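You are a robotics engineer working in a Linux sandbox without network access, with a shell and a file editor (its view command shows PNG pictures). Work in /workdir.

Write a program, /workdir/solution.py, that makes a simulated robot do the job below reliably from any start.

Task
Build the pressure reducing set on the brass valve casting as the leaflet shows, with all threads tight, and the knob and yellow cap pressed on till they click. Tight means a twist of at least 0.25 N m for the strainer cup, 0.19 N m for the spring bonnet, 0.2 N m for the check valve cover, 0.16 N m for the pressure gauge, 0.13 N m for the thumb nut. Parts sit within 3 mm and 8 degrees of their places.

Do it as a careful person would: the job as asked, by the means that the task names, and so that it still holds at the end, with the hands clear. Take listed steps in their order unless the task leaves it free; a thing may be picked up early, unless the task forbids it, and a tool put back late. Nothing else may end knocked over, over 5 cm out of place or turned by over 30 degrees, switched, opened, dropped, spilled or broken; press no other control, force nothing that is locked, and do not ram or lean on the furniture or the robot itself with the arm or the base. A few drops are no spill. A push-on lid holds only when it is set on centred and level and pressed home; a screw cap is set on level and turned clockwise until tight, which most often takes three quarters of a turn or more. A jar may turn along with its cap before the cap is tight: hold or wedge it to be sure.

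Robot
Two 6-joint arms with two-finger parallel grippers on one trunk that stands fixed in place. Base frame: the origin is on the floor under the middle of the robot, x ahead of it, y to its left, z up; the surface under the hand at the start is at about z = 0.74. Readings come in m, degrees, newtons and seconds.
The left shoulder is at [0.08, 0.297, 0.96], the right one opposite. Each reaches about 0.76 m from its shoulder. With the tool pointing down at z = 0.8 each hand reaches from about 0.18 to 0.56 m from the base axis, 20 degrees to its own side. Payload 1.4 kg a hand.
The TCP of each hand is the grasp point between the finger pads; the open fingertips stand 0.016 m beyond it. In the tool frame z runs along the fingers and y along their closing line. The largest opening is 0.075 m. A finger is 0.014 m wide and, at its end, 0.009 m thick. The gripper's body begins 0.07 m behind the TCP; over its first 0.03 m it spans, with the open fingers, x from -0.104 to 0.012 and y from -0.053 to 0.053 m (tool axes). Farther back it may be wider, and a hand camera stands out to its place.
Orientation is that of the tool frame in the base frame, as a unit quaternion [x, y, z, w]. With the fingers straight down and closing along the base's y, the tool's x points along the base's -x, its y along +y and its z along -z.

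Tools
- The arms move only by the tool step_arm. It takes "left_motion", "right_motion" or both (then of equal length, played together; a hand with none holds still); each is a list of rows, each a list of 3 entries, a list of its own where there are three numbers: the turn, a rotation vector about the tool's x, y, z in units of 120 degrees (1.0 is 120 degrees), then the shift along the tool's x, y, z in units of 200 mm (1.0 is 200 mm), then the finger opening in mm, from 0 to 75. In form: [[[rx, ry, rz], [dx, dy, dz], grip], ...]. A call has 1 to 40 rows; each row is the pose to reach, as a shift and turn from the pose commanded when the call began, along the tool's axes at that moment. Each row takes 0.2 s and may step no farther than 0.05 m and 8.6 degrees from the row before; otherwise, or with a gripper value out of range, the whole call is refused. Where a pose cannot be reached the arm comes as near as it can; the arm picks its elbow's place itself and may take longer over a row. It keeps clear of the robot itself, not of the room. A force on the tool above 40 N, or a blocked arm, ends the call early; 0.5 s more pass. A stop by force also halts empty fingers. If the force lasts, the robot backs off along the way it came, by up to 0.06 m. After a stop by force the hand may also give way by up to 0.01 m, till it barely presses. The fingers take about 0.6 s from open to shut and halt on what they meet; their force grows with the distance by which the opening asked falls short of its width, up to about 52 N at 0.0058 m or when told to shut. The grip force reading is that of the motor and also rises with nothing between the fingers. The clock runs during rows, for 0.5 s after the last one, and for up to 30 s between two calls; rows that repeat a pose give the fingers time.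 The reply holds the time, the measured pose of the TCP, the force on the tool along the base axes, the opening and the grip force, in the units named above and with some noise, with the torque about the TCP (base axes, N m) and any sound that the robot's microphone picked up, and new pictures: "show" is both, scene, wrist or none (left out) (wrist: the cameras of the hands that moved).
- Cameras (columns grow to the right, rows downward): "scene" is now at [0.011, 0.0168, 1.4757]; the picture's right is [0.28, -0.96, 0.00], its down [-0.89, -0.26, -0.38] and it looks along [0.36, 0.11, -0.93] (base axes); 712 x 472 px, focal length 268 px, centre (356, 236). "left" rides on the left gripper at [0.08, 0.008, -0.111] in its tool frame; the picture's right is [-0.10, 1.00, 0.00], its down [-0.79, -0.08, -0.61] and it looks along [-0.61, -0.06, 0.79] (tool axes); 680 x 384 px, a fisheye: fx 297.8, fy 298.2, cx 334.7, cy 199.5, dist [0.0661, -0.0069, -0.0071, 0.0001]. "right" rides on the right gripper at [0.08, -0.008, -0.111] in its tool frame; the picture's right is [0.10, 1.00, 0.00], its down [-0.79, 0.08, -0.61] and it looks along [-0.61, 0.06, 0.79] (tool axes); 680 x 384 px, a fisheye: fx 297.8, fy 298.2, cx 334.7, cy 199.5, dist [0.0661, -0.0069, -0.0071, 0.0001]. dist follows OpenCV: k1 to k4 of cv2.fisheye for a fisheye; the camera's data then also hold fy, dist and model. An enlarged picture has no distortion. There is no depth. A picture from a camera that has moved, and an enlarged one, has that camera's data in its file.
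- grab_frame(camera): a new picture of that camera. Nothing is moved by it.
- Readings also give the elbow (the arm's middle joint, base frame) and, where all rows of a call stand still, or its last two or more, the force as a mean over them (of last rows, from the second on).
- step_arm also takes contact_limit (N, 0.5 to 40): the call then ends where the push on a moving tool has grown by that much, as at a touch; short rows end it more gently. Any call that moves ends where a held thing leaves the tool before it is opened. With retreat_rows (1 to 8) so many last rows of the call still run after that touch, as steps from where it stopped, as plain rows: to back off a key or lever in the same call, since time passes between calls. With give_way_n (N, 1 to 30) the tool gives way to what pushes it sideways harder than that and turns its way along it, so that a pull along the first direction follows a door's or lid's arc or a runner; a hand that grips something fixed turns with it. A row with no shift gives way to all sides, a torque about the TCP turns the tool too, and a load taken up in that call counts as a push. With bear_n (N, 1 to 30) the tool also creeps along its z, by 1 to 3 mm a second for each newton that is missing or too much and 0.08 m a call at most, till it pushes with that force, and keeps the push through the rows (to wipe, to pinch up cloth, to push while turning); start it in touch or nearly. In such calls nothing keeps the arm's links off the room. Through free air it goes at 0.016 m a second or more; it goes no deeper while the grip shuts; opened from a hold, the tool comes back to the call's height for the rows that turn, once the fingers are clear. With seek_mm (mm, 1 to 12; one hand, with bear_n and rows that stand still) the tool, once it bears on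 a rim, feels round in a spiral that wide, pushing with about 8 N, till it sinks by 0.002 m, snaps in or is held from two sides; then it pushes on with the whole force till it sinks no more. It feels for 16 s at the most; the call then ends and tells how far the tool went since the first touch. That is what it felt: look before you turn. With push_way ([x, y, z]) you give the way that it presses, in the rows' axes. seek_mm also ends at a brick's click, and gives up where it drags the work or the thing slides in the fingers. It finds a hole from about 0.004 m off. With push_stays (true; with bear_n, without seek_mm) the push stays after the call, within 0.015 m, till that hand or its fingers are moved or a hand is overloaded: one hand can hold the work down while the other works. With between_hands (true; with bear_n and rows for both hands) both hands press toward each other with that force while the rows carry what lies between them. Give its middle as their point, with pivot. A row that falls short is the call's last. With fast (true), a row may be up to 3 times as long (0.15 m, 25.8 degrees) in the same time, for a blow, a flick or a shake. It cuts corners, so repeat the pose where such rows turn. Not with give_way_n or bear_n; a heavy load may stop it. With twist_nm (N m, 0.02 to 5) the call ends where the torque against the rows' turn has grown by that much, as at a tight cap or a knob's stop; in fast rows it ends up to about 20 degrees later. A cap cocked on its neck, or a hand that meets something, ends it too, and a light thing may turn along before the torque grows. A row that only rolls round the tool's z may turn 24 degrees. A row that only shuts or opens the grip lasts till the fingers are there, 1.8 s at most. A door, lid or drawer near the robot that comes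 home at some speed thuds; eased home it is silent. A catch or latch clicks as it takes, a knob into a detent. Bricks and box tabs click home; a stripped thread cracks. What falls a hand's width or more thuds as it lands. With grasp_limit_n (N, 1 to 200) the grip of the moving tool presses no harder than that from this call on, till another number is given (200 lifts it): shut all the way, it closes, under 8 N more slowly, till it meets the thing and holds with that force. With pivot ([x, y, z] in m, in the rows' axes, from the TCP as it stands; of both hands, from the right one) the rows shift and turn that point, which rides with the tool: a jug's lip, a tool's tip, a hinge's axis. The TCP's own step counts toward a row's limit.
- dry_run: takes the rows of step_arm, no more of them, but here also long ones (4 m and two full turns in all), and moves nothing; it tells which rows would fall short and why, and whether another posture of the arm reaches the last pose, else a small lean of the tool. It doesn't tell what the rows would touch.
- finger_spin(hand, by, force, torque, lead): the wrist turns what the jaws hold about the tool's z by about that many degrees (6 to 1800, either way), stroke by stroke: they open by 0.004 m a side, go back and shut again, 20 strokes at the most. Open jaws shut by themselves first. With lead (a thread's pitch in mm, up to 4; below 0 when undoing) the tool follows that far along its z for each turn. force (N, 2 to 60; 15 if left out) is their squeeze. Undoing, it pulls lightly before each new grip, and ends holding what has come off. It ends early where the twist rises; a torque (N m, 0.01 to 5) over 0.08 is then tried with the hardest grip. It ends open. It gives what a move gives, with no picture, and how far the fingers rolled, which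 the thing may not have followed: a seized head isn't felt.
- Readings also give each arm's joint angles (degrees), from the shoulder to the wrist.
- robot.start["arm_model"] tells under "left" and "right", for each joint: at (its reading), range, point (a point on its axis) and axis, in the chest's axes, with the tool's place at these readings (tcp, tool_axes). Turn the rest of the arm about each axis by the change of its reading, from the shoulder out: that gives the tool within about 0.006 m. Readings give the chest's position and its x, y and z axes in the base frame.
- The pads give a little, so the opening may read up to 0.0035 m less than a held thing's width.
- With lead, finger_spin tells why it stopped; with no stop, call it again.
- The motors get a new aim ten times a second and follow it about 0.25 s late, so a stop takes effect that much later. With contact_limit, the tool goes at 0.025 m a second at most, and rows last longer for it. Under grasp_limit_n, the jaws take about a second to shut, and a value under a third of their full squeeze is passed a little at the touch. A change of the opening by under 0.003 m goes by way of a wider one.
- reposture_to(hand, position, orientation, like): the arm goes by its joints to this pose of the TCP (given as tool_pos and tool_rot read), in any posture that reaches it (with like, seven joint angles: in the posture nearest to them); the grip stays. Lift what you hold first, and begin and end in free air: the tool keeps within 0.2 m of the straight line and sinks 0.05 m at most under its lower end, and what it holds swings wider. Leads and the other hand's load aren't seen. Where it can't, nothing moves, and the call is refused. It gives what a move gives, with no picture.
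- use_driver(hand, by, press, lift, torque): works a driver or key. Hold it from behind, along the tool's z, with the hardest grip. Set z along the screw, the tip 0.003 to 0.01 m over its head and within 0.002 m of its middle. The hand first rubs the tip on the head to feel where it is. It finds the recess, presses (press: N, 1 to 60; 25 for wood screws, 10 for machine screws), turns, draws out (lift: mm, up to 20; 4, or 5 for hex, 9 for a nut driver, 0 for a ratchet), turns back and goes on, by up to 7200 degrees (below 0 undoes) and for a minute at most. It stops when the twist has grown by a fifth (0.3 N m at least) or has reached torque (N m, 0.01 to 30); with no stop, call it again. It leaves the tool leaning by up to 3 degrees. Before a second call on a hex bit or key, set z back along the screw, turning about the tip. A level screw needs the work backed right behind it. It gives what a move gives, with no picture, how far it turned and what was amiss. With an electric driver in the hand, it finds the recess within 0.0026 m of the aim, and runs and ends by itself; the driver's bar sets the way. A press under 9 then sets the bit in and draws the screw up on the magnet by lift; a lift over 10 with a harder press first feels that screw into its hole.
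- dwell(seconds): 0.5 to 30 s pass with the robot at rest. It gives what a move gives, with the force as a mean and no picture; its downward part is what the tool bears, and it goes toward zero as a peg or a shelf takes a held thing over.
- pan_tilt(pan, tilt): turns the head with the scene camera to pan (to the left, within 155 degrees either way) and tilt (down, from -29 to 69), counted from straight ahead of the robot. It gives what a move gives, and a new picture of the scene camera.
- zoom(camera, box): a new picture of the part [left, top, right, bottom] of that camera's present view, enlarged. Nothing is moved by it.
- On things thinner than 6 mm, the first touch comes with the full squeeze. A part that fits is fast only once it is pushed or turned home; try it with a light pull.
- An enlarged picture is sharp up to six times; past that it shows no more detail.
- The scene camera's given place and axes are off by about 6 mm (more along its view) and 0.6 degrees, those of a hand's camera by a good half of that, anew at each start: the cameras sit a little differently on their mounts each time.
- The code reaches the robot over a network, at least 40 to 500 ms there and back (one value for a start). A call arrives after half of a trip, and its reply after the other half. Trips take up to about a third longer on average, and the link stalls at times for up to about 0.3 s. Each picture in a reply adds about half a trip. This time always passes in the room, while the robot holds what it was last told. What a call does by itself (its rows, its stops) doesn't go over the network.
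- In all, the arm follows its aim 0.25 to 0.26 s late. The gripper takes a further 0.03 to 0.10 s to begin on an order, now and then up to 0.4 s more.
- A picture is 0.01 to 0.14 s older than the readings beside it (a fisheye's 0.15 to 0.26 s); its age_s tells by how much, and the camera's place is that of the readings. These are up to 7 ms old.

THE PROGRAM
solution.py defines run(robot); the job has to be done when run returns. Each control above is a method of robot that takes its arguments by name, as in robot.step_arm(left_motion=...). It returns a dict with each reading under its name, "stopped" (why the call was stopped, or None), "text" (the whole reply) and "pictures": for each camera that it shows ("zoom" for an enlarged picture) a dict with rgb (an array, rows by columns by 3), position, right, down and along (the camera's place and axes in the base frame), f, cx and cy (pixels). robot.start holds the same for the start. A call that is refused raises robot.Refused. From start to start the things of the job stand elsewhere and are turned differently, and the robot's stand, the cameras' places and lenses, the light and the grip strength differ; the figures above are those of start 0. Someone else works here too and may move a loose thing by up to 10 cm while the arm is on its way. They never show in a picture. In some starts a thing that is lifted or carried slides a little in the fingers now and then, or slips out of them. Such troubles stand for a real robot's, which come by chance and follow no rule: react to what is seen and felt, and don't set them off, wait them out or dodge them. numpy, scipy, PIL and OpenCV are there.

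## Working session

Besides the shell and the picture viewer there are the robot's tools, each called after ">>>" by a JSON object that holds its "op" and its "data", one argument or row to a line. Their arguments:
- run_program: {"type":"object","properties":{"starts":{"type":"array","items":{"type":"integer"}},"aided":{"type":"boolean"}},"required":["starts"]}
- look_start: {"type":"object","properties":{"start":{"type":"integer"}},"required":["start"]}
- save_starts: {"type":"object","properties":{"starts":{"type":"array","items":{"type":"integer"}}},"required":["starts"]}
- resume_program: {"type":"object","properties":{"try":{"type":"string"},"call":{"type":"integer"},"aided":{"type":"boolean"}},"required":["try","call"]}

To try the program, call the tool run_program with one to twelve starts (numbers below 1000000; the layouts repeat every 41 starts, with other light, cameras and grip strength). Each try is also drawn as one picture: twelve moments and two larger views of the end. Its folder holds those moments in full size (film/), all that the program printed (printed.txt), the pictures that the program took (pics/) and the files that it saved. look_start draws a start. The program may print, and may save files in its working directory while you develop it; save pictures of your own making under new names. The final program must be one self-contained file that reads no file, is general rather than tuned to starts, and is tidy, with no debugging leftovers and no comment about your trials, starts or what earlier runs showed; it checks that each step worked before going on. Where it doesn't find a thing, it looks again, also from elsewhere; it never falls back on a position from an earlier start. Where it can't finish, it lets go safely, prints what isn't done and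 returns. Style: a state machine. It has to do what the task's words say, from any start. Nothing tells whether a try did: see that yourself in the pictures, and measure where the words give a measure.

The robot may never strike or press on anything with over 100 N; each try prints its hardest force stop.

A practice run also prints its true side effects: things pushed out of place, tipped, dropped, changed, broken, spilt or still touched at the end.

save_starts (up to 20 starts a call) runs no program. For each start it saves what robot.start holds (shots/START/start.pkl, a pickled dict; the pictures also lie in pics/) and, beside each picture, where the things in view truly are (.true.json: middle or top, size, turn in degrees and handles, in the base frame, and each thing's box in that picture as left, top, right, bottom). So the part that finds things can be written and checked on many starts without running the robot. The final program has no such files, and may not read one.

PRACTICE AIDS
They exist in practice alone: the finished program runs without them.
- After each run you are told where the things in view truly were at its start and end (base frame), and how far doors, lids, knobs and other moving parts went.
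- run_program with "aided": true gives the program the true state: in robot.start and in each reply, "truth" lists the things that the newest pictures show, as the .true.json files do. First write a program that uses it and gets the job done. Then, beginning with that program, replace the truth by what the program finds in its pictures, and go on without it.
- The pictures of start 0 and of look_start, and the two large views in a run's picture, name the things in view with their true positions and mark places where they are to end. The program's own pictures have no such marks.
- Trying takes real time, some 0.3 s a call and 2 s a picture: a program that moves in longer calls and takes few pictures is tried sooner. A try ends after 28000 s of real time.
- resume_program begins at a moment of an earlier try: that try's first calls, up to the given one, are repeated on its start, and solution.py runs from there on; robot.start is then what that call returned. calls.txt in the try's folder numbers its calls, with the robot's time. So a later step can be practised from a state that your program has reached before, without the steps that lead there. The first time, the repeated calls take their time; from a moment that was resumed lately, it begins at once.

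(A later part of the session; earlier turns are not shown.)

```bash
cd /workdir/runs; for d in 023_start1 023_start42 023_start83 023_start124 023_start165; do echo == $d; cut -c1-230 $d/OUT.txt | grep -v "^pick left" | sed 's/ F \[[^]]*\] Tz/ Tz/' ; done
```

```text
== 023_start1
off [7.79 3.31 0.  ]
grip 46.8 [-1.3  0.5  1.6]
dragged [ -0.83 -14.96  -2.72] [ 3.8  4.2 -2.7] [ 0.02 -0.1   0.02] None
casting {'name': 'valve casting', 'centre': [0.463, -0.208, 0.773], 'size': [0.325, 0.072, 0.066], 'yaw': 88.0, 'tilt': 0, 'foot_top_z': [0.74, 0.806]}
grip 45.900000000000006 [-0.6 -1.2  2.1]
dragged [-6.6  -3.91 -0.2 ] [ 4.  -1.3 -0.6] [0.04 0.36 0.48] None
casting {'name': 'valve casting', 'centre': [0.454, -0.212, 0.773], 'size': [0.325, 0.072, 0.066], 'yaw': 81.0, 'tilt': 0, 'foot_top_z': [0.74, 0.806]}
grip 46.8 [-0.3 -1.1  1.5]
dragged [ 0.12 -1.76 -0.7 ] [-9.1 -1.  -0.1] [ 0.24 -0.4  -0.38] None
lift [-0.36 -1.8  -0.23] [-1.1 -0.2 -4.9] [ 0.11 -0.34 -0.26] None
lift [-0.63 -1.8  -0.12] [-2.3  0.  -8.2] [ 0.26 -0.28 -0.18] None
lift [-1.73 -3.33  0.63] [-0.3 -0.4 -9.6] [ 0.22 -0.22 -0.11] None
lift [-2.79 -3.89  0.96] [ -1.5   0.6 -11.5] [ 0.26 -0.21 -0.02] None
casting {'name': 'valve casting', 'centre': [0.448, -0.217, 0.773], 'size': [0.325, 0.072, 0.066], 'yaw': 90.0, 'tilt': 0, 'foot_top_z': [0.74, 0.806]}
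pick right strainer cup c 0.9 mat 1 sh 0.59 miss [-1.4   0.17 -1.72] w 38.0 38.0 37.6
  held [ 2.25  0.26 52.27] axis [ 1.8 -0.3] sh 0.64
  yaw 5 span -125 120 top 56
  port [ 0.69  0.09 -0.09] 0.52 held [ 1.78  0.15 52.46] [ 1.81 -0.41]
  lined up [-0.6  0.  59.3] Tz 0.02 w 37.6 roll -3  
  sink [-0.3 -1.4 52.1] Tz -0.01 w 37.6 roll -3  
       TRUE [-0.3 -2. ] z [ 50. 111.] tilt 0 yaw -166.0 rel 104.0 c [0.449, -0.216] 90.0
  turn 124 tot 124 [ 4.9  3.2 51.1] Tz 0.09 w 37.6 roll 115  
  turn 245 tot 370 [ 1.7 -1.1 49.3] Tz 0.11 w 36.9 roll 115  
  turn 245 tot 615 [ 0.9 -0.5 47.3] Tz 0.08 w 36.8 roll 115  
  turn 246 tot 861 [ 1.6 -1.7 47.9] Tz 0.09 w 37.3 roll 115  
  turn 170 tot 1030 [ 4.8 -2.2 46.6] Tz 0.08 w 37.7 roll 41  
  turn 45 tot 1075 [ 1.  -3.  45.4] Tz 0.0 w 37.7 roll 84 d): the torque grew by the amoun 
       TRUE [-0.3 -1. ] z [ 46. 107.] tilt 0 yaw -162.0 rel 109.0 c [0.448, -0.217] 89.0
  press [ 2.1 -1.8 43.7] Tz -0.01 w 37.7 roll 84  [('t_mean force', [0.88, -0.89, 10.13])]
    0.4:0.16 0.6:0.39 1.8:0.37 3.0:0.37 4.0:0.39 5.8:0.37 7.6:0.39 8.8:0.42 
   TRUE [-0.3 -1. ] z [ 46. 107.] tilt 0 yaw -167.0 rel 104.0 c [0.448, -0.217] 89.0
    10.2:0.48 11.6:0.51 12.4:0.57 13.7:0.66 15.0:0.52 16.6:0.46 18.2:0.36 19.7:0.55 
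   TRUE [-1.34 -2.28] z [ 46. 107.] tilt 0 yaw -172.0 rel 104.0 c [0.455, -0.213] 84.0
    21.0:0.45 23.1:0.36 23.8:0.54 25.6:0.33 27.0:0.28 28.3:0.31 29.1:0.28 29.1:0.24 
   TRUE [ 0.46 -1.87] z [ 46. 107.] tilt 0 yaw 179.0 rel 104.0 c [0.466, -0.209] 75.0
    29.2:0.23 29.3:0.26
  tight [ 7.4  8.5 40.1] Tz 0.26 w 36.7 roll 114  [(' the arm can', 'row 1 (row 1: joint 6 at its end (1 is at the shoulder); short by 0.0 m and 1.0 degrees)')]
       TRUE [ 0.46 -1.87] z [ 46. 107.] tilt 0 yaw 179.0 rel 104.0 c [0.466, -0.209] 75.0
   TRUE [ 0.46 -1.87] z [ 46. 107.] tilt 0 yaw 179.0 rel 104.0 c [0.466, -0.209] 75.0 t=287 n=212
== 023_start42
off [-4.77  3.    0.  ]
pick right test point cap c 0.8 mat 1 sh 0.84 miss [-2.82  0.61 -1.91] w 16.0 16.0 14.7
  held [ 1.33 -0.56 26.3 ] axis [0.05 0.09] sh 0.84
  yaw 90 span -55 45 top 55
  port [ 0.87 -0.55 -0.05] 0.63 held [ 1.53 -0.27 26.35] [0.14 0.05]
  lined up [-0.8 -0.1 55.3] Tz -0.02 w 14.7 roll -62  
  sink [ 0.7  1.7 50.1] Tz 0.02 w 14.7 roll -62  
  sink [ 0.6  0.8 45.1] Tz 0.0 w 14.7 roll -62  
  bear 9 [ 1.4  0.2 42.6] Tz 0.0 w 14.7 roll -62  [('t_mean force', [2.07, 1.72, 6.32])]
  bear 15 [ 1.5  0.5 40.9] Tz 0.02 w 14.7 roll -62  [('t_mean force', [1.73, 2.16, 11.62]), ('heard', 'snap')]
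   TRUE [ 1.32 -0.82] z [44. 61.] tilt 0 yaw 45.0 rel 319.0 c [0.465, -0.198] 86.0 t=141 n=117
pick right pressure gauge c 0.9 mat 1 sh 0.52 miss [ 0.24 -0.53 -1.02] w 40.0 40.0 39.1
  held [-0.66 -0.12 42.97] axis [ 1.56 -0.18] sh 0.60
  yaw 115 span -210 30 top 52
  port [-0.29  0.39 -0.01] 0.68 held [ 0.31 -0.48 43.12] [ 1.31 -0.22]
  lined up [ 0.  -0.2 55.1] Tz 0.0 w 39.1 roll -83  
  sink [-0.4  0.7 45.3] Tz -0.02 w 39.1 roll -83  
       ['valve casting', 'strainer mesh', 'cup seal', 'reducer cartridge', 'diaphragm', 'slip ring', 'coil spring', 'spring plate', 'check valve', 'fibre washer', 'stop lever', 'strainer cup', 'spring bonnet', 'setting knob', 'che
  turn 209 tot 209 [ 0.8  3.1 41.8] Tz 0.07 w 38.8 roll 115  
  turn 240 tot 449 [-0.8  1.7 43.9] Tz 0.07 w 39.4 roll 116  
  turn 240 tot 689 [-0.9  0.5 40.8] Tz 0.05 w 39.2 roll 116  
  turn 239 tot 929 [-0.8  2.  40.7] Tz 0.06 w 38.9 roll 116  
  turn 101 tot 1030 [-0.7  1.7 39.3] Tz 0.1 w 39.7 roll -16  
  turn 42 tot 1072 [-0.2  1.3 38.4] Tz -0.04 w 39.7 roll 22 d): the torque grew by the amoun 
       ['valve casting', 'strainer mesh', 'cup seal', 'reducer cartridge', 'diaphragm', 'slip ring', 'coil spring', 'spring plate', 'check valve', 'fibre washer', 'stop lever', 'strainer cup', 'spring bonnet', 'setting knob', 'che
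  press [ 0.9  1.5 36.3] Tz 0.04 w 39.7 roll 22  [('t_mean force', [5.86, 3.27, 8.64])]
    0.1:0.15 0.7:0.27 1.4:0.38 2.7:0.36 4.6:0.39 5.9:0.36 7.2:0.36 7.6:0.55 
   ['valve casting', 'strainer mesh', 'cup seal', 'reducer cartridge', 'diaphragm', 'slip ring', 'coil spring', 'spring plate', 'check valve', 'fibre washer', 'stop lever', 'strainer cup', 'spring bonnet', 'setting knob', 'check v
    7.7:0.79 8.4:0.90 10.0:0.90 11.3:0.86 13.0:0.91 14.4:0.90 15.8:0.88 17.2:0.92 
   ['valve casting', 'strainer mesh', 'cup seal', 'reducer cartridge', 'diaphragm', 'slip ring', 'coil spring', 'spring plate', 'check valve', 'fibre washer', 'stop lever', 'strainer cup', 'spring bonnet', 'setting knob', 'check v
    18.7:0.91 20.5:0.82 22.1:0.85 24.1:0.78 26.8:0.59 27.8:0.65 29.0:0.74 29.7:0.82 
   ['valve casting', 'strainer mesh', 'cup seal', 'reducer cartridge', 'diaphragm', 'slip ring', 'coil spring', 'spring plate', 'check valve', 'fibre washer', 'stop lever', 'strainer cup', 'spring bonnet', 'setting knob', 'check v
    30.7:0.92 32.1:0.95
  tight [ 8.9  4.  31.1] Tz 0.95 w 39.2 roll 52  [('t_mean force', [0.19, -1.7, 23.29])]
       ['valve casting', 'strainer mesh', 'cup seal', 'reducer cartridge', 'diaphragm', 'slip ring', 'coil spring', 'spring plate', 'check valve', 'fibre washer', 'stop lever', 'strainer cup', 'spring bonnet', 'setting knob', 'che
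   ['valve casting', 'strainer mesh', 'cup seal', 'reducer cartridge', 'diaphragm', 'slip ring', 'coil spring', 'spring plate', 'check valve', 'fibre washer', 'stop lever', 'strainer cup', 'spring bonnet', 'setting knob', 'check v
== 023_start83
off [-2.44  3.8   0.  ]
pick right stop lever c 0.8 mat 1 sh 0.53 miss [ 0.23 -2.02 -1.66] w 17.0 17.0 13.7
  held [-0.79 -0.12 18.21] axis [-2.24 -0.2 ] sh 0.54
  yaw 0 span -5 0 top 66
  port [ 0.5   0.72 -0.01] 0.30 held [ 0.32 -0.74 17.98] [-2.4  -0.13]
  lined up [ 0.1  0.2 68.5] Tz -0.01 w 13.7 roll 87  
  sink [ 0.4  0.2 67.8] Tz -0.05 w 13.7 roll 86  
  seek [ 1.2 -3.1 66. ] Tz -0.02 w 13.7 roll 83  [('t_mean force', [-1.02, -0.26, 9.78]), (' first touch', [0.0002, -0.0008, -0.0005])]
  port [ 0.79  0.65 -0.02] 0.32 held [ 0.69 -1.31 17.76] [-3.45 -0.18]
  lined up [ 0.  -0.1 68.7] Tz -0.04 w 13.7 roll 87  
  sink [ 0.4  0.2 67.4] Tz 0.01 w 13.7 roll 87  
  seek [ 1.  -2.8 65.6] Tz 0.02 w 13.7 roll 84  [('t_mean force', [-0.79, 0.01, 9.71]), (' first touch', [0.0002, -0.0008, -0.0004])]
  port [ 0.12 -0.01 -0.  ] 0.31 held [ 1.22 -1.54 17.52] [-3.25 -0.18]
  lined up [-0.4  0.1 68.1] Tz 0.01 w 13.7 roll 88  
  sink [ 0.2  0.7 67.6] Tz -0.02 w 13.7 roll 88  
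  seek [ 0.9 -1.2 66. ] Tz -0.04 w 13.7 roll 85  [('t_mean force', [-0.9, -0.14, 9.77]), (' first touch', [0.0002, -0.0007, -0.0003])]
   TRUE [-120.71  -31.24] z [-2. 13.] tilt 2 yaw -134.0 rel 140.0 c [0.465, -0.198] 86.0 t=189 n=142
pick right thumb nut c 2.8 mat 1 sh 0.72 miss [-0.75 -1.06  1.98] w 19.0 19.0 18.6
  held [ 1.31  0.24 21.05] axis [0.48 0.1 ] sh 0.57
  yaw -0 span -125 120 top 66
  port [ 0.66 -0.19  0.01] 0.22 held [ 1.63  0.11 21.28] [-0.15  0.06]
  lined up [ 0.2  0.  70.4] Tz 0.04 w 18.6 roll -3  
  sink [ 1.3 -0.  64.8] Tz -0.02 w 18.6 roll -3  
  sink [ 1.2  0.2 64.5] Tz 0.03 w 18.6 roll -3  
  seek [ 0.9 -2.2 63.1] Tz -0.02 w 18.6 roll -4  [('t_mean force', [-0.48, 0.04, 9.74]), (' first touch', [-0.0004, -0.0008, -0.0002])]
       ['valve casting', 'strainer mesh', 'cup seal', 'reducer cartridge', 'diaphragm', 'slip ring', 'coil spring', 'spring plate', 'check valve', 'fibre washer', 'stop lever', 'strainer cup', 'spring bonnet', 'setting knob', 'che
       ['valve casting', 'strainer mesh', 'cup seal', 'reducer cartridge', 'diaphragm', 'slip ring', 'coil spring', 'spring plate', 'check valve', 'fibre washer', 'stop lever', 'strainer cup', 'spring bonnet', 'setting knob', 'che
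  turn 125 tot 125 [ 5.1 -1.6 60.1] Tz 0.07 w 18.6 roll 116  
  turn 246 tot 370 [ 1.5 -6.2 57.8] Tz 0.03 w 17.3 roll 116  
  turn 246 tot 616 [ 1.6 -4.6 57.4] Tz 0.03 w 17.3 roll 116  
  turn 245 tot 861 [-0.1 -5.9 55.6] Tz 0.04 w 17.2 roll 116  
  turn 169 tot 1030 [18.   8.3 56.4] Tz 0.04 w 0.3 roll 41  
  turn 77 tot 1107 [20.4 -1.2 59.9] Tz 0.02 w 0.3 roll 116  
  turn 246 tot 1352 [18.5 -5.1 58.4] Tz 0.06 w 0.0 roll 116  
  turn 245 tot 1597 [14.6 -4.4 58.2] Tz 0.03 w 0.1 roll 116  
  turn 246 tot 1843 [14.8 -3.  58.5] Tz 0.03 w 0.1 roll 116  
       ['valve casting', 'strainer mesh', 'cup seal', 'reducer cartridge', 'diaphragm', 'slip ring', 'coil spring', 'spring plate', 'check valve', 'fibre washer', 'stop lever', 'strainer cup', 'spring bonnet', 'setting knob', 'che
  press [ 6.8  5.4 37.4] Tz 0.05 w 0.1 roll -117  [('t_mean force', [-2.29, 0.69, 4.74])]
    0.9:0.20 2.1:0.22 3.5:0.29 5.0:0.29 6.6:0.29 8.1:0.32 9.7:0.32 11.0:0.25 
   ['valve casting', 'strainer mesh', 'cup seal', 'reducer cartridge', 'diaphragm', 'slip ring', 'coil spring', 'spring plate', 'check valve', 'fibre washer', 'stop lever', 'strainer cup', 'spring bonnet', 'setting knob', 'check v
    12.6:0.33 14.2:0.31 15.7:0.31 17.3:0.29 18.5:0.33 19.9:0.31 21.6:0.30 23.3:0.32 
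   ['valve casting', 'strainer mesh', 'cup seal', 'reducer cartridge', 'diaphragm', 'slip ring', 'coil spring', 'spring plate', 'check valve', 'fibre washer', 'stop lever', 'strainer cup', 'spring bonnet', 'setting knob', 'check v
    24.6:0.32 26.1:0.30 27.7:0.30 29.1:0.30 31.1:0.25 32.2:0.30 33.8:0.29 35.3:0.26 
   ['valve casting', 'strainer mesh', 'cup seal', 'reducer cartridge', 'diaphragm', 'slip ring', 'coil spring', 'spring plate', 'check valve', 'fibre washer', 'stop lever', 'strainer cup', 'spring bonnet', 'setting knob', 'check v
    36.5:0.31 38.2:0.22
  tight [-5.7  4.1 36.1] Tz 0.22 w 0.1 roll -78  [('t_mean force', [-7.6, 1.53, 23.21])]
       ['valve casting', 'strainer mesh', 'cup seal', 'reducer cartridge', 'diaphragm', 'slip ring', 'coil spring', 'spring plate', 'check valve', 'fibre washer', 'stop lever', 'strainer cup', 'spring bonnet', 'setting knob', 'che
   ['valve casting', 'strainer mesh', 'cup seal', 'reducer cartridge', 'diaphragm', 'slip ring', 'coil spring', 'spring plate', 'check valve', 'fibre washer', 'stop lever', 'strainer cup', 'spring bonnet', 'setting knob', 'check v
== 023_start124
off [-2.15 -3.79  0.  ]
pick right stop lever c 2.7 mat 0 sh 0.52 miss [0.19 0.04 0.43] w 17.0 17.0 15.7
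  held [29.53  0.72 16.64] axis [ 1.11 -0.06] sh 0.46
  yaw 0 span -5 0 top 66
  port [ 0.96 -0.52  0.  ] 0.59 held [30.32  0.73 14.39] [-0.42  0.07]
  lined up [-0.5 -0.9 67.2] Tz -0.06 w 15.7 roll 80  
  sink [ 0.7  0.  58.2] Tz -0.03 w 15.7 roll 79  
  sink [ 0.8 -0.4 51.3] Tz -0.06 w 15.7 roll 79  
  sink [ 1.2  0.6 51.3] Tz -0.04 w 15.7 roll 79  
   TRUE [ -2.71 -25.24] z [48. 60.] tilt 0 yaw 87.0 rel 1.0 c [0.465, -0.198] 86.0 t=112 n=110
pick right thumb nut c 2.5 mat 1 sh 0.72 miss [-1.39 -0.1   0.4 ] w 19.0 19.0 18.6
  held [ 0.88  0.1  23.  ] axis [-0.49  0.23] sh 0.60
  yaw -5 span -120 120 top 66
  port [-0.    0.47 -0.02] 0.57 held [ 1.17  0.05 22.88] [-1.23  0.2 ]
  lined up [ 0.3 -0.4 67.5] Tz 0.0 w 18.6 roll 1  
  sink [-0.1  0.3 62.1] Tz -0.03 w 18.6 roll 1  
  sink [-0.1  0.9 62.2] Tz -0.05 w 18.6 roll 1  
  seek [-0.3  0.7 59.3] Tz -0.11 w 18.3 roll 2  [('t_mean force', [0.21, 0.0, 9.81]), (' first touch', [-0.0003, -0.0002, -0.0006])]
       ['valve casting', 'strainer mesh', 'cup seal', 'reducer cartridge', 'diaphragm', 'slip ring', 'coil spring', 'spring plate', 'check valve', 'fibre washer', 'stop lever', 'strainer cup', 'spring bonnet', 'setting knob', 'che
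  turn 120 tot 120 [-0.   0.9 59.9] Tz 0.06 w 18.2 roll 116  
  turn 240 tot 360 [ 0.2 -0.1 57.9] Tz 0.11 w 18.6 roll 116  
  turn 240 tot 599 [ 0.1  0.2 57.7] Tz 0.08 w 17.6 roll 116  
  turn 240 tot 839 [ 0.2 -0.6 56. ] Tz 0.07 w 18.3 roll 116  
  turn 191 tot 1030 [ 2.2 -2.2 54.7] Tz 0.06 w 18.3 roll 66  
  turn 49 tot 1079 [-0.7 -1.3 53.8] Tz 0.07 w 18.3 roll 116  
  turn 240 tot 1319 [ 1.  -0.3 54.3] Tz 0.06 w 17.6 roll 116  
  turn 240 tot 1559 [ 1.7  0.5 55.2] Tz 0.01 w 17.6 roll 116  
  turn 239 tot 1798 [ 1.7  0.2 55.7] Tz 0.04 w 18.5 roll 115  
       ['valve casting', 'strainer mesh', 'cup seal', 'reducer cartridge', 'diaphragm', 'slip ring', 'coil spring', 'spring plate', 'check valve', 'fibre washer', 'stop lever', 'strainer cup', 'spring bonnet', 'setting knob', 'che
  press [ 0.4  0.  51.8] Tz 0.08 w 18.3 roll -113  [('t_mean force', [2.31, 0.9, 10.56])]
    1.4:0.07 3.3:0.05 4.9:0.04 6.1:0.03 7.5:0.04 8.6:0.06 10.4:0.05 12.1:0.00 
   ['valve casting', 'strainer mesh', 'cup seal', 'reducer cartridge', 'diaphragm', 'slip ring', 'coil spring', 'spring plate', 'check valve', 'fibre washer', 'stop lever', 'strainer cup', 'spring bonnet', 'setting knob', 'check v
    13.3:0.05 14.8:0.05 16.2:0.07 18.0:0.06 19.2:0.01 21.0:0.03 22.2:0.06 23.9:0.00 
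   ['valve casting', 'strainer mesh', 'cup seal', 'reducer cartridge', 'diaphragm', 'slip ring', 'coil spring', 'spring plate', 'check valve', 'fibre washer', 'stop lever', 'strainer cup', 'spring bonnet', 'setting knob', 'check v
    25.8:0.05 26.9:0.03 28.4:0.06 29.7:0.06 31.4:0.05 32.6:0.04 34.2:0.05 35.5:0.07 
   ['valve casting', 'strainer mesh', 'cup seal', 'reducer cartridge', 'diaphragm', 'slip ring', 'coil spring', 'spring plate', 'check valve', 'fibre washer', 'stop lever', 'strainer cup', 'spring bonnet', 'setting knob', 'check v
    36.9:0.02 38.7:0.04
  tight [ 2.9 -1.5 48.5] Tz 0.04 w 18.7 roll -74  [('t_mean force', [-6.68, 1.62, 22.97])]
       ['valve casting', 'strainer mesh', 'cup seal', 'reducer cartridge', 'diaphragm', 'slip ring', 'coil spring', 'spring plate', 'check valve', 'fibre washer', 'stop lever', 'strainer cup', 'spring bonnet', 'setting knob', 'che
   ['valve casting', 'strainer mesh', 'cup seal', 'reducer cartridge', 'diaphragm', 'slip ring', 'coil spring', 'spring plate', 'check valve', 'fibre washer', 'stop lever', 'strainer cup', 'spring bonnet', 'setting knob', 'check v
pick right pressure gauge c 0.9 mat 1 sh 0.49 miss [-0.56  0.28 -0.92] w 40.0 40.0 39.2
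  held [ 0.91 -0.22 43.16] axis [ 0.04 -0.09] sh 0.68
  yaw 110 span -205 35 top 52
  port [-0.55 -0.49 -0.03] 0.65 held [ 1.61 -0.23 43.71] [-0.06  0.02]
  lined up [-0.6 -0.6 55.3] Tz 0.01 w 39.2 roll -78  
  sink [-0.2  0.5 50.4] Tz 0.01 w 39.2 roll -78  
  sink [-0.5  0.6 44.7] Tz -0.08 w 39.2 roll -78  
       ['valve casting', 'strainer mesh', 'cup seal', 'reducer cartridge', 'diaphragm', 'slip ring', 'coil spring', 'spring plate', 'check valve', 'fibre washer', 'stop lever', 'strainer cup', 'spring bonnet', 'setting knob', 'che
  turn 204 tot 204 [-0.2  2.3 42.2] Tz 0.06 w 39.2 roll 115  
  turn 239 tot 443 [ 0.4  3.8 42.9] Tz 0.04 w 39.6 roll 116  
  turn 239 tot 683 [-1.5  2.9 41.7] Tz 0.08 w 38.9 roll 116  
  turn 239 tot 922 [-0.4  5.  41.2] Tz 0.06 w 39.4 roll 116  
  turn 108 tot 1029 [-1.7  0.9 41.1] Tz 0.05 w 39.1 roll -10  
  turn 43 tot 1072 [-2.9  2.5 40.4] Tz -0.06 w 39.1 roll 29 d): the torque grew by the amoun 
       ['valve casting', 'strainer mesh', 'cup seal', 'reducer cartridge', 'diaphragm', 'slip ring', 'coil spring', 'spring plate', 'check valve', 'fibre washer', 'stop lever', 'strainer cup', 'spring bonnet', 'setting knob', 'che
  press [-1.8  2.7 38.6] Tz -0.1 w 39.1 roll 29  [('t_mean force', [4.93, 2.49, 8.49])]
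    0.3:0.08 1.0:0.20 2.0:0.23 3.5:0.24 4.7:0.27 6.3:0.22 7.5:0.28 9.0:0.30 
   ['valve casting', 'strainer mesh', 'cup seal', 'reducer cartridge', 'diaphragm', 'slip ring', 'coil spring', 'spring plate', 'check valve', 'fibre washer', 'stop lever', 'strainer cup', 'spring bonnet', 'setting knob', 'check v
    10.3:0.32 11.8:0.34
  tight [-1.4  3.5 35.5] Tz 0.34 w 39.1 roll 40  [('t_mean force', [-0.83, -1.61, 22.3])]
       ['valve casting', 'strainer mesh', 'cup seal', 'reducer cartridge', 'diaphragm', 'slip ring', 'coil spring', 'spring plate', 'check valve', 'fibre washer', 'stop lever', 'strainer cup', 'spring bonnet', 'setting knob', 'che
   ['valve casting', 'strainer mesh', 'cup seal', 'reducer cartridge', 'diaphragm', 'slip ring', 'coil spring', 'spring plate', 'check valve', 'fibre washer', 'stop lever', 'strainer cup', 'spring bonnet', 'setting knob', 'check v
== 023_start165
off [ 0.22 -7.64  0.  ]
pick right fibre washer c 2.3 mat 1 sh 0.62 miss [ 0.01 -0.41 -0.31] w 32.0 32.0 31.3
  held [ 0.7   0.21 13.73] axis [ 3.39 -0.02] sh 0.60
  yaw 80 span -35 50 top 62
  port [ 0.93 -0.26 -0.04] 0.52 held [ 1.56  0.29 14.16] [1.67 0.03]
  lined up [-0.2  0.4 65.2] Tz 0.0 w 31.3 roll -55  
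  sink [ 1.1  0.  58.1] Tz -0.03 w 31.3 roll -56  
  sink [-0.2  0.5 52.6] Tz 0.01 w 31.3 roll -56  
  sink [-1.1 -0.  50.7] Tz -0.01 w 31.3 roll -56  
   TRUE [ 0.32 -1.88] z [49. 53.] tilt 0 yaw 57.0 rel 331.0 c [0.465, -0.198] 86.0 t=104 n=86
pick right check valve cover c 1.1 mat 1 sh 0.61 miss [-0.38 -1.01 -1.15] w 32.0 32.0 31.3
  held [-0.03  0.06 19.06] axis [ 2.2  -0.28] sh 0.62
  yaw 120 span -100 15 top 62
  port [-0.13  0.29 -0.05] 0.58 held [ 2.88  0.15 18.41] [-3.81 -0.11]
  lined up [ 0.4  0.2 64.2] Tz -0.01 w 31.3 roll -96  
  sink [ 0.1  0.2 63. ] Tz 0.01 w 31.3 roll -96  
  seek [ 1.6 -3.4 57.2] Tz -0.08 w 31.3 roll -97  [('t_mean force', [-1.99, 0.9, 9.33]), (' first touch', [0.0013, -0.0027, -0.0041])]
       TRUE [ 0.32 -1.88] z [57. 84.] tilt 0 yaw 150.0 rel 64.0 c [0.465, -0.198] 86.0
  turn 100 tot 100 [-1.4 -0.9 57.3] Tz 0.07 w 31.2 roll -1  
  turn 115 tot 214 [ 1.9  0.4 56.1] Tz 0.06 w 31.3 roll -1  
  turn 115 tot 329 [ 0.5 -0.4 55.7] Tz 0.13 w 32.2 roll -1  
  turn 115 tot 444 [ 1.5  0.2 55.5] Tz 0.04 w 31.9 roll -1  
  turn 115 tot 560 [ 0.8  0.1 54.5] Tz 0.05 w 31.8 roll -1  
  turn 115 tot 675 [ 0.2 -0.1 54. ] Tz 0.08 w 31.0 roll -1  
  turn 115 tot 790 [ 0.6 -0.1 54. ] Tz 0.06 w 31.1 roll -1  
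  turn 115 tot 905 [ 0.8  0.1 53.4] Tz 0.02 w 31.9 roll -1  
  turn 115 tot 1020 [ 1.   0.3 53.1] Tz 0.1 w 32.1 roll -1  
  turn 67 tot 1087 [ 0.   0.7 52.4] Tz -0.1 w 31.8 roll -46 d): the torque grew by the amoun 
       TRUE [ 0.32 -1.88] z [53. 80.] tilt 0 yaw 147.0 rel 61.0 c [0.465, -0.198] 86.0
  press [ 0.2  2.3 51. ] Tz -0.04 w 31.8 roll -46  [('t_mean force', [1.14, 0.51, 8.55])]
    0.2:0.12 1.1:0.24 2.1:0.30 3.7:0.22 5.1:0.24 6.2:0.30 7.6:0.28 9.9:0.22 
   TRUE [ 0.32 -1.88] z [53. 80.] tilt 0 yaw 145.0 rel 59.0 c [0.465, -0.198] 86.0
    10.9:0.30 11.7:0.29 12.9:0.41 14.0:0.47 15.4:0.43 16.8:0.48 18.1:0.52 19.5:0.55 
   TRUE [ 0.32 -1.88] z [53. 80.] tilt 0 yaw 139.0 rel 53.0 c [0.465, -0.198] 86.0
    20.9:0.54 22.3:0.55 23.4:0.56 24.6:0.60 26.1:0.64 27.6:0.62 28.9:0.69 30.2:0.67 
   TRUE [ 0.32 -1.88] z [53. 80.] tilt 0 yaw 129.0 rel 43.0 c [0.465, -0.198] 86.0
    31.9:0.68 33.0:0.66
  tight [-0.2  0.5 46.8] Tz 0.66 w 31.2 roll -15  [('t_mean force', [-5.21, -3.04, 22.88])]
       TRUE [ 0.32 -1.88] z [53. 80.] tilt 0 yaw 126.0 rel 40.0 c [0.465, -0.198] 86.0
   TRUE [ 0.32 -1.88] z [53. 80.] tilt 0 yaw 126.0 rel 40.0 c [0.465, -0.198] 86.0 t=323 n=215
```

```bash
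cd /workdir && wc -l src/*.py dev/*.py && cat build.py
```

```text
   257 src/a_geom.py
   197 src/b_bench.py
   315 src/c_arm.py
   250 src/d_shapes.py
   118 src/e_kit.py
    43 src/f_hand.py
   214 src/g_plan.py
    77 src/h_rig.py
    65 src/j_scene.py
   173 src/k_hands.py
   157 src/l_fit.py
    40 dev/base0.py
    17 dev/calls.py
    32 dev/dl.py
    36 dev/fake.py
    41 dev/h.py
    21 dev/m1.py
     8 dev/m2.py
    12 dev/m3.py
    12 dev/m4.py
    48 dev/m5.py
    10 dev/m6.py
     6 dev/show.py
     9 dev/t1.py
    35 dev/t10.py
    12 dev/t11.py
    15 dev/t12.py
     8 dev/t13.py
    21 dev/t14.py
    13 dev/t15.py
    11 dev/t16.py
    13 dev/t17.py
    17 dev/t2.py
    20 dev/t3.py
    41 dev/t4.py
    28 dev/t5.py
    12 dev/t6.py
    10 dev/t7.py
    35 dev/t8.py
    15 dev/t9.py
    99 dev/vis0.py
   102 dev/x_asm.py
    47 dev/x_close.py
    20 dev/x_dry.py
    21 dev/x_fric.py
    19 dev/x_fric2.py
    13 dev/x_fric3.py
    17 dev/x_fric4.py
    19 dev/x_fric5.py
    24 dev/x_r.py
    25 dev/x_touch.py
  2870 total
"""build.py [dev files...]: src/* (+ dev additions) -> solution.py"""
import glob,sys
parts=sorted(glob.glob('/workdir/src/[a-z]_*.py'))+sys.argv[1:]
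open('/workdir/solution.py','w').write(''.join(open(f).read() for f in parts))
compile(open('/workdir/solution.py').read(),'solution.py','exec')
```

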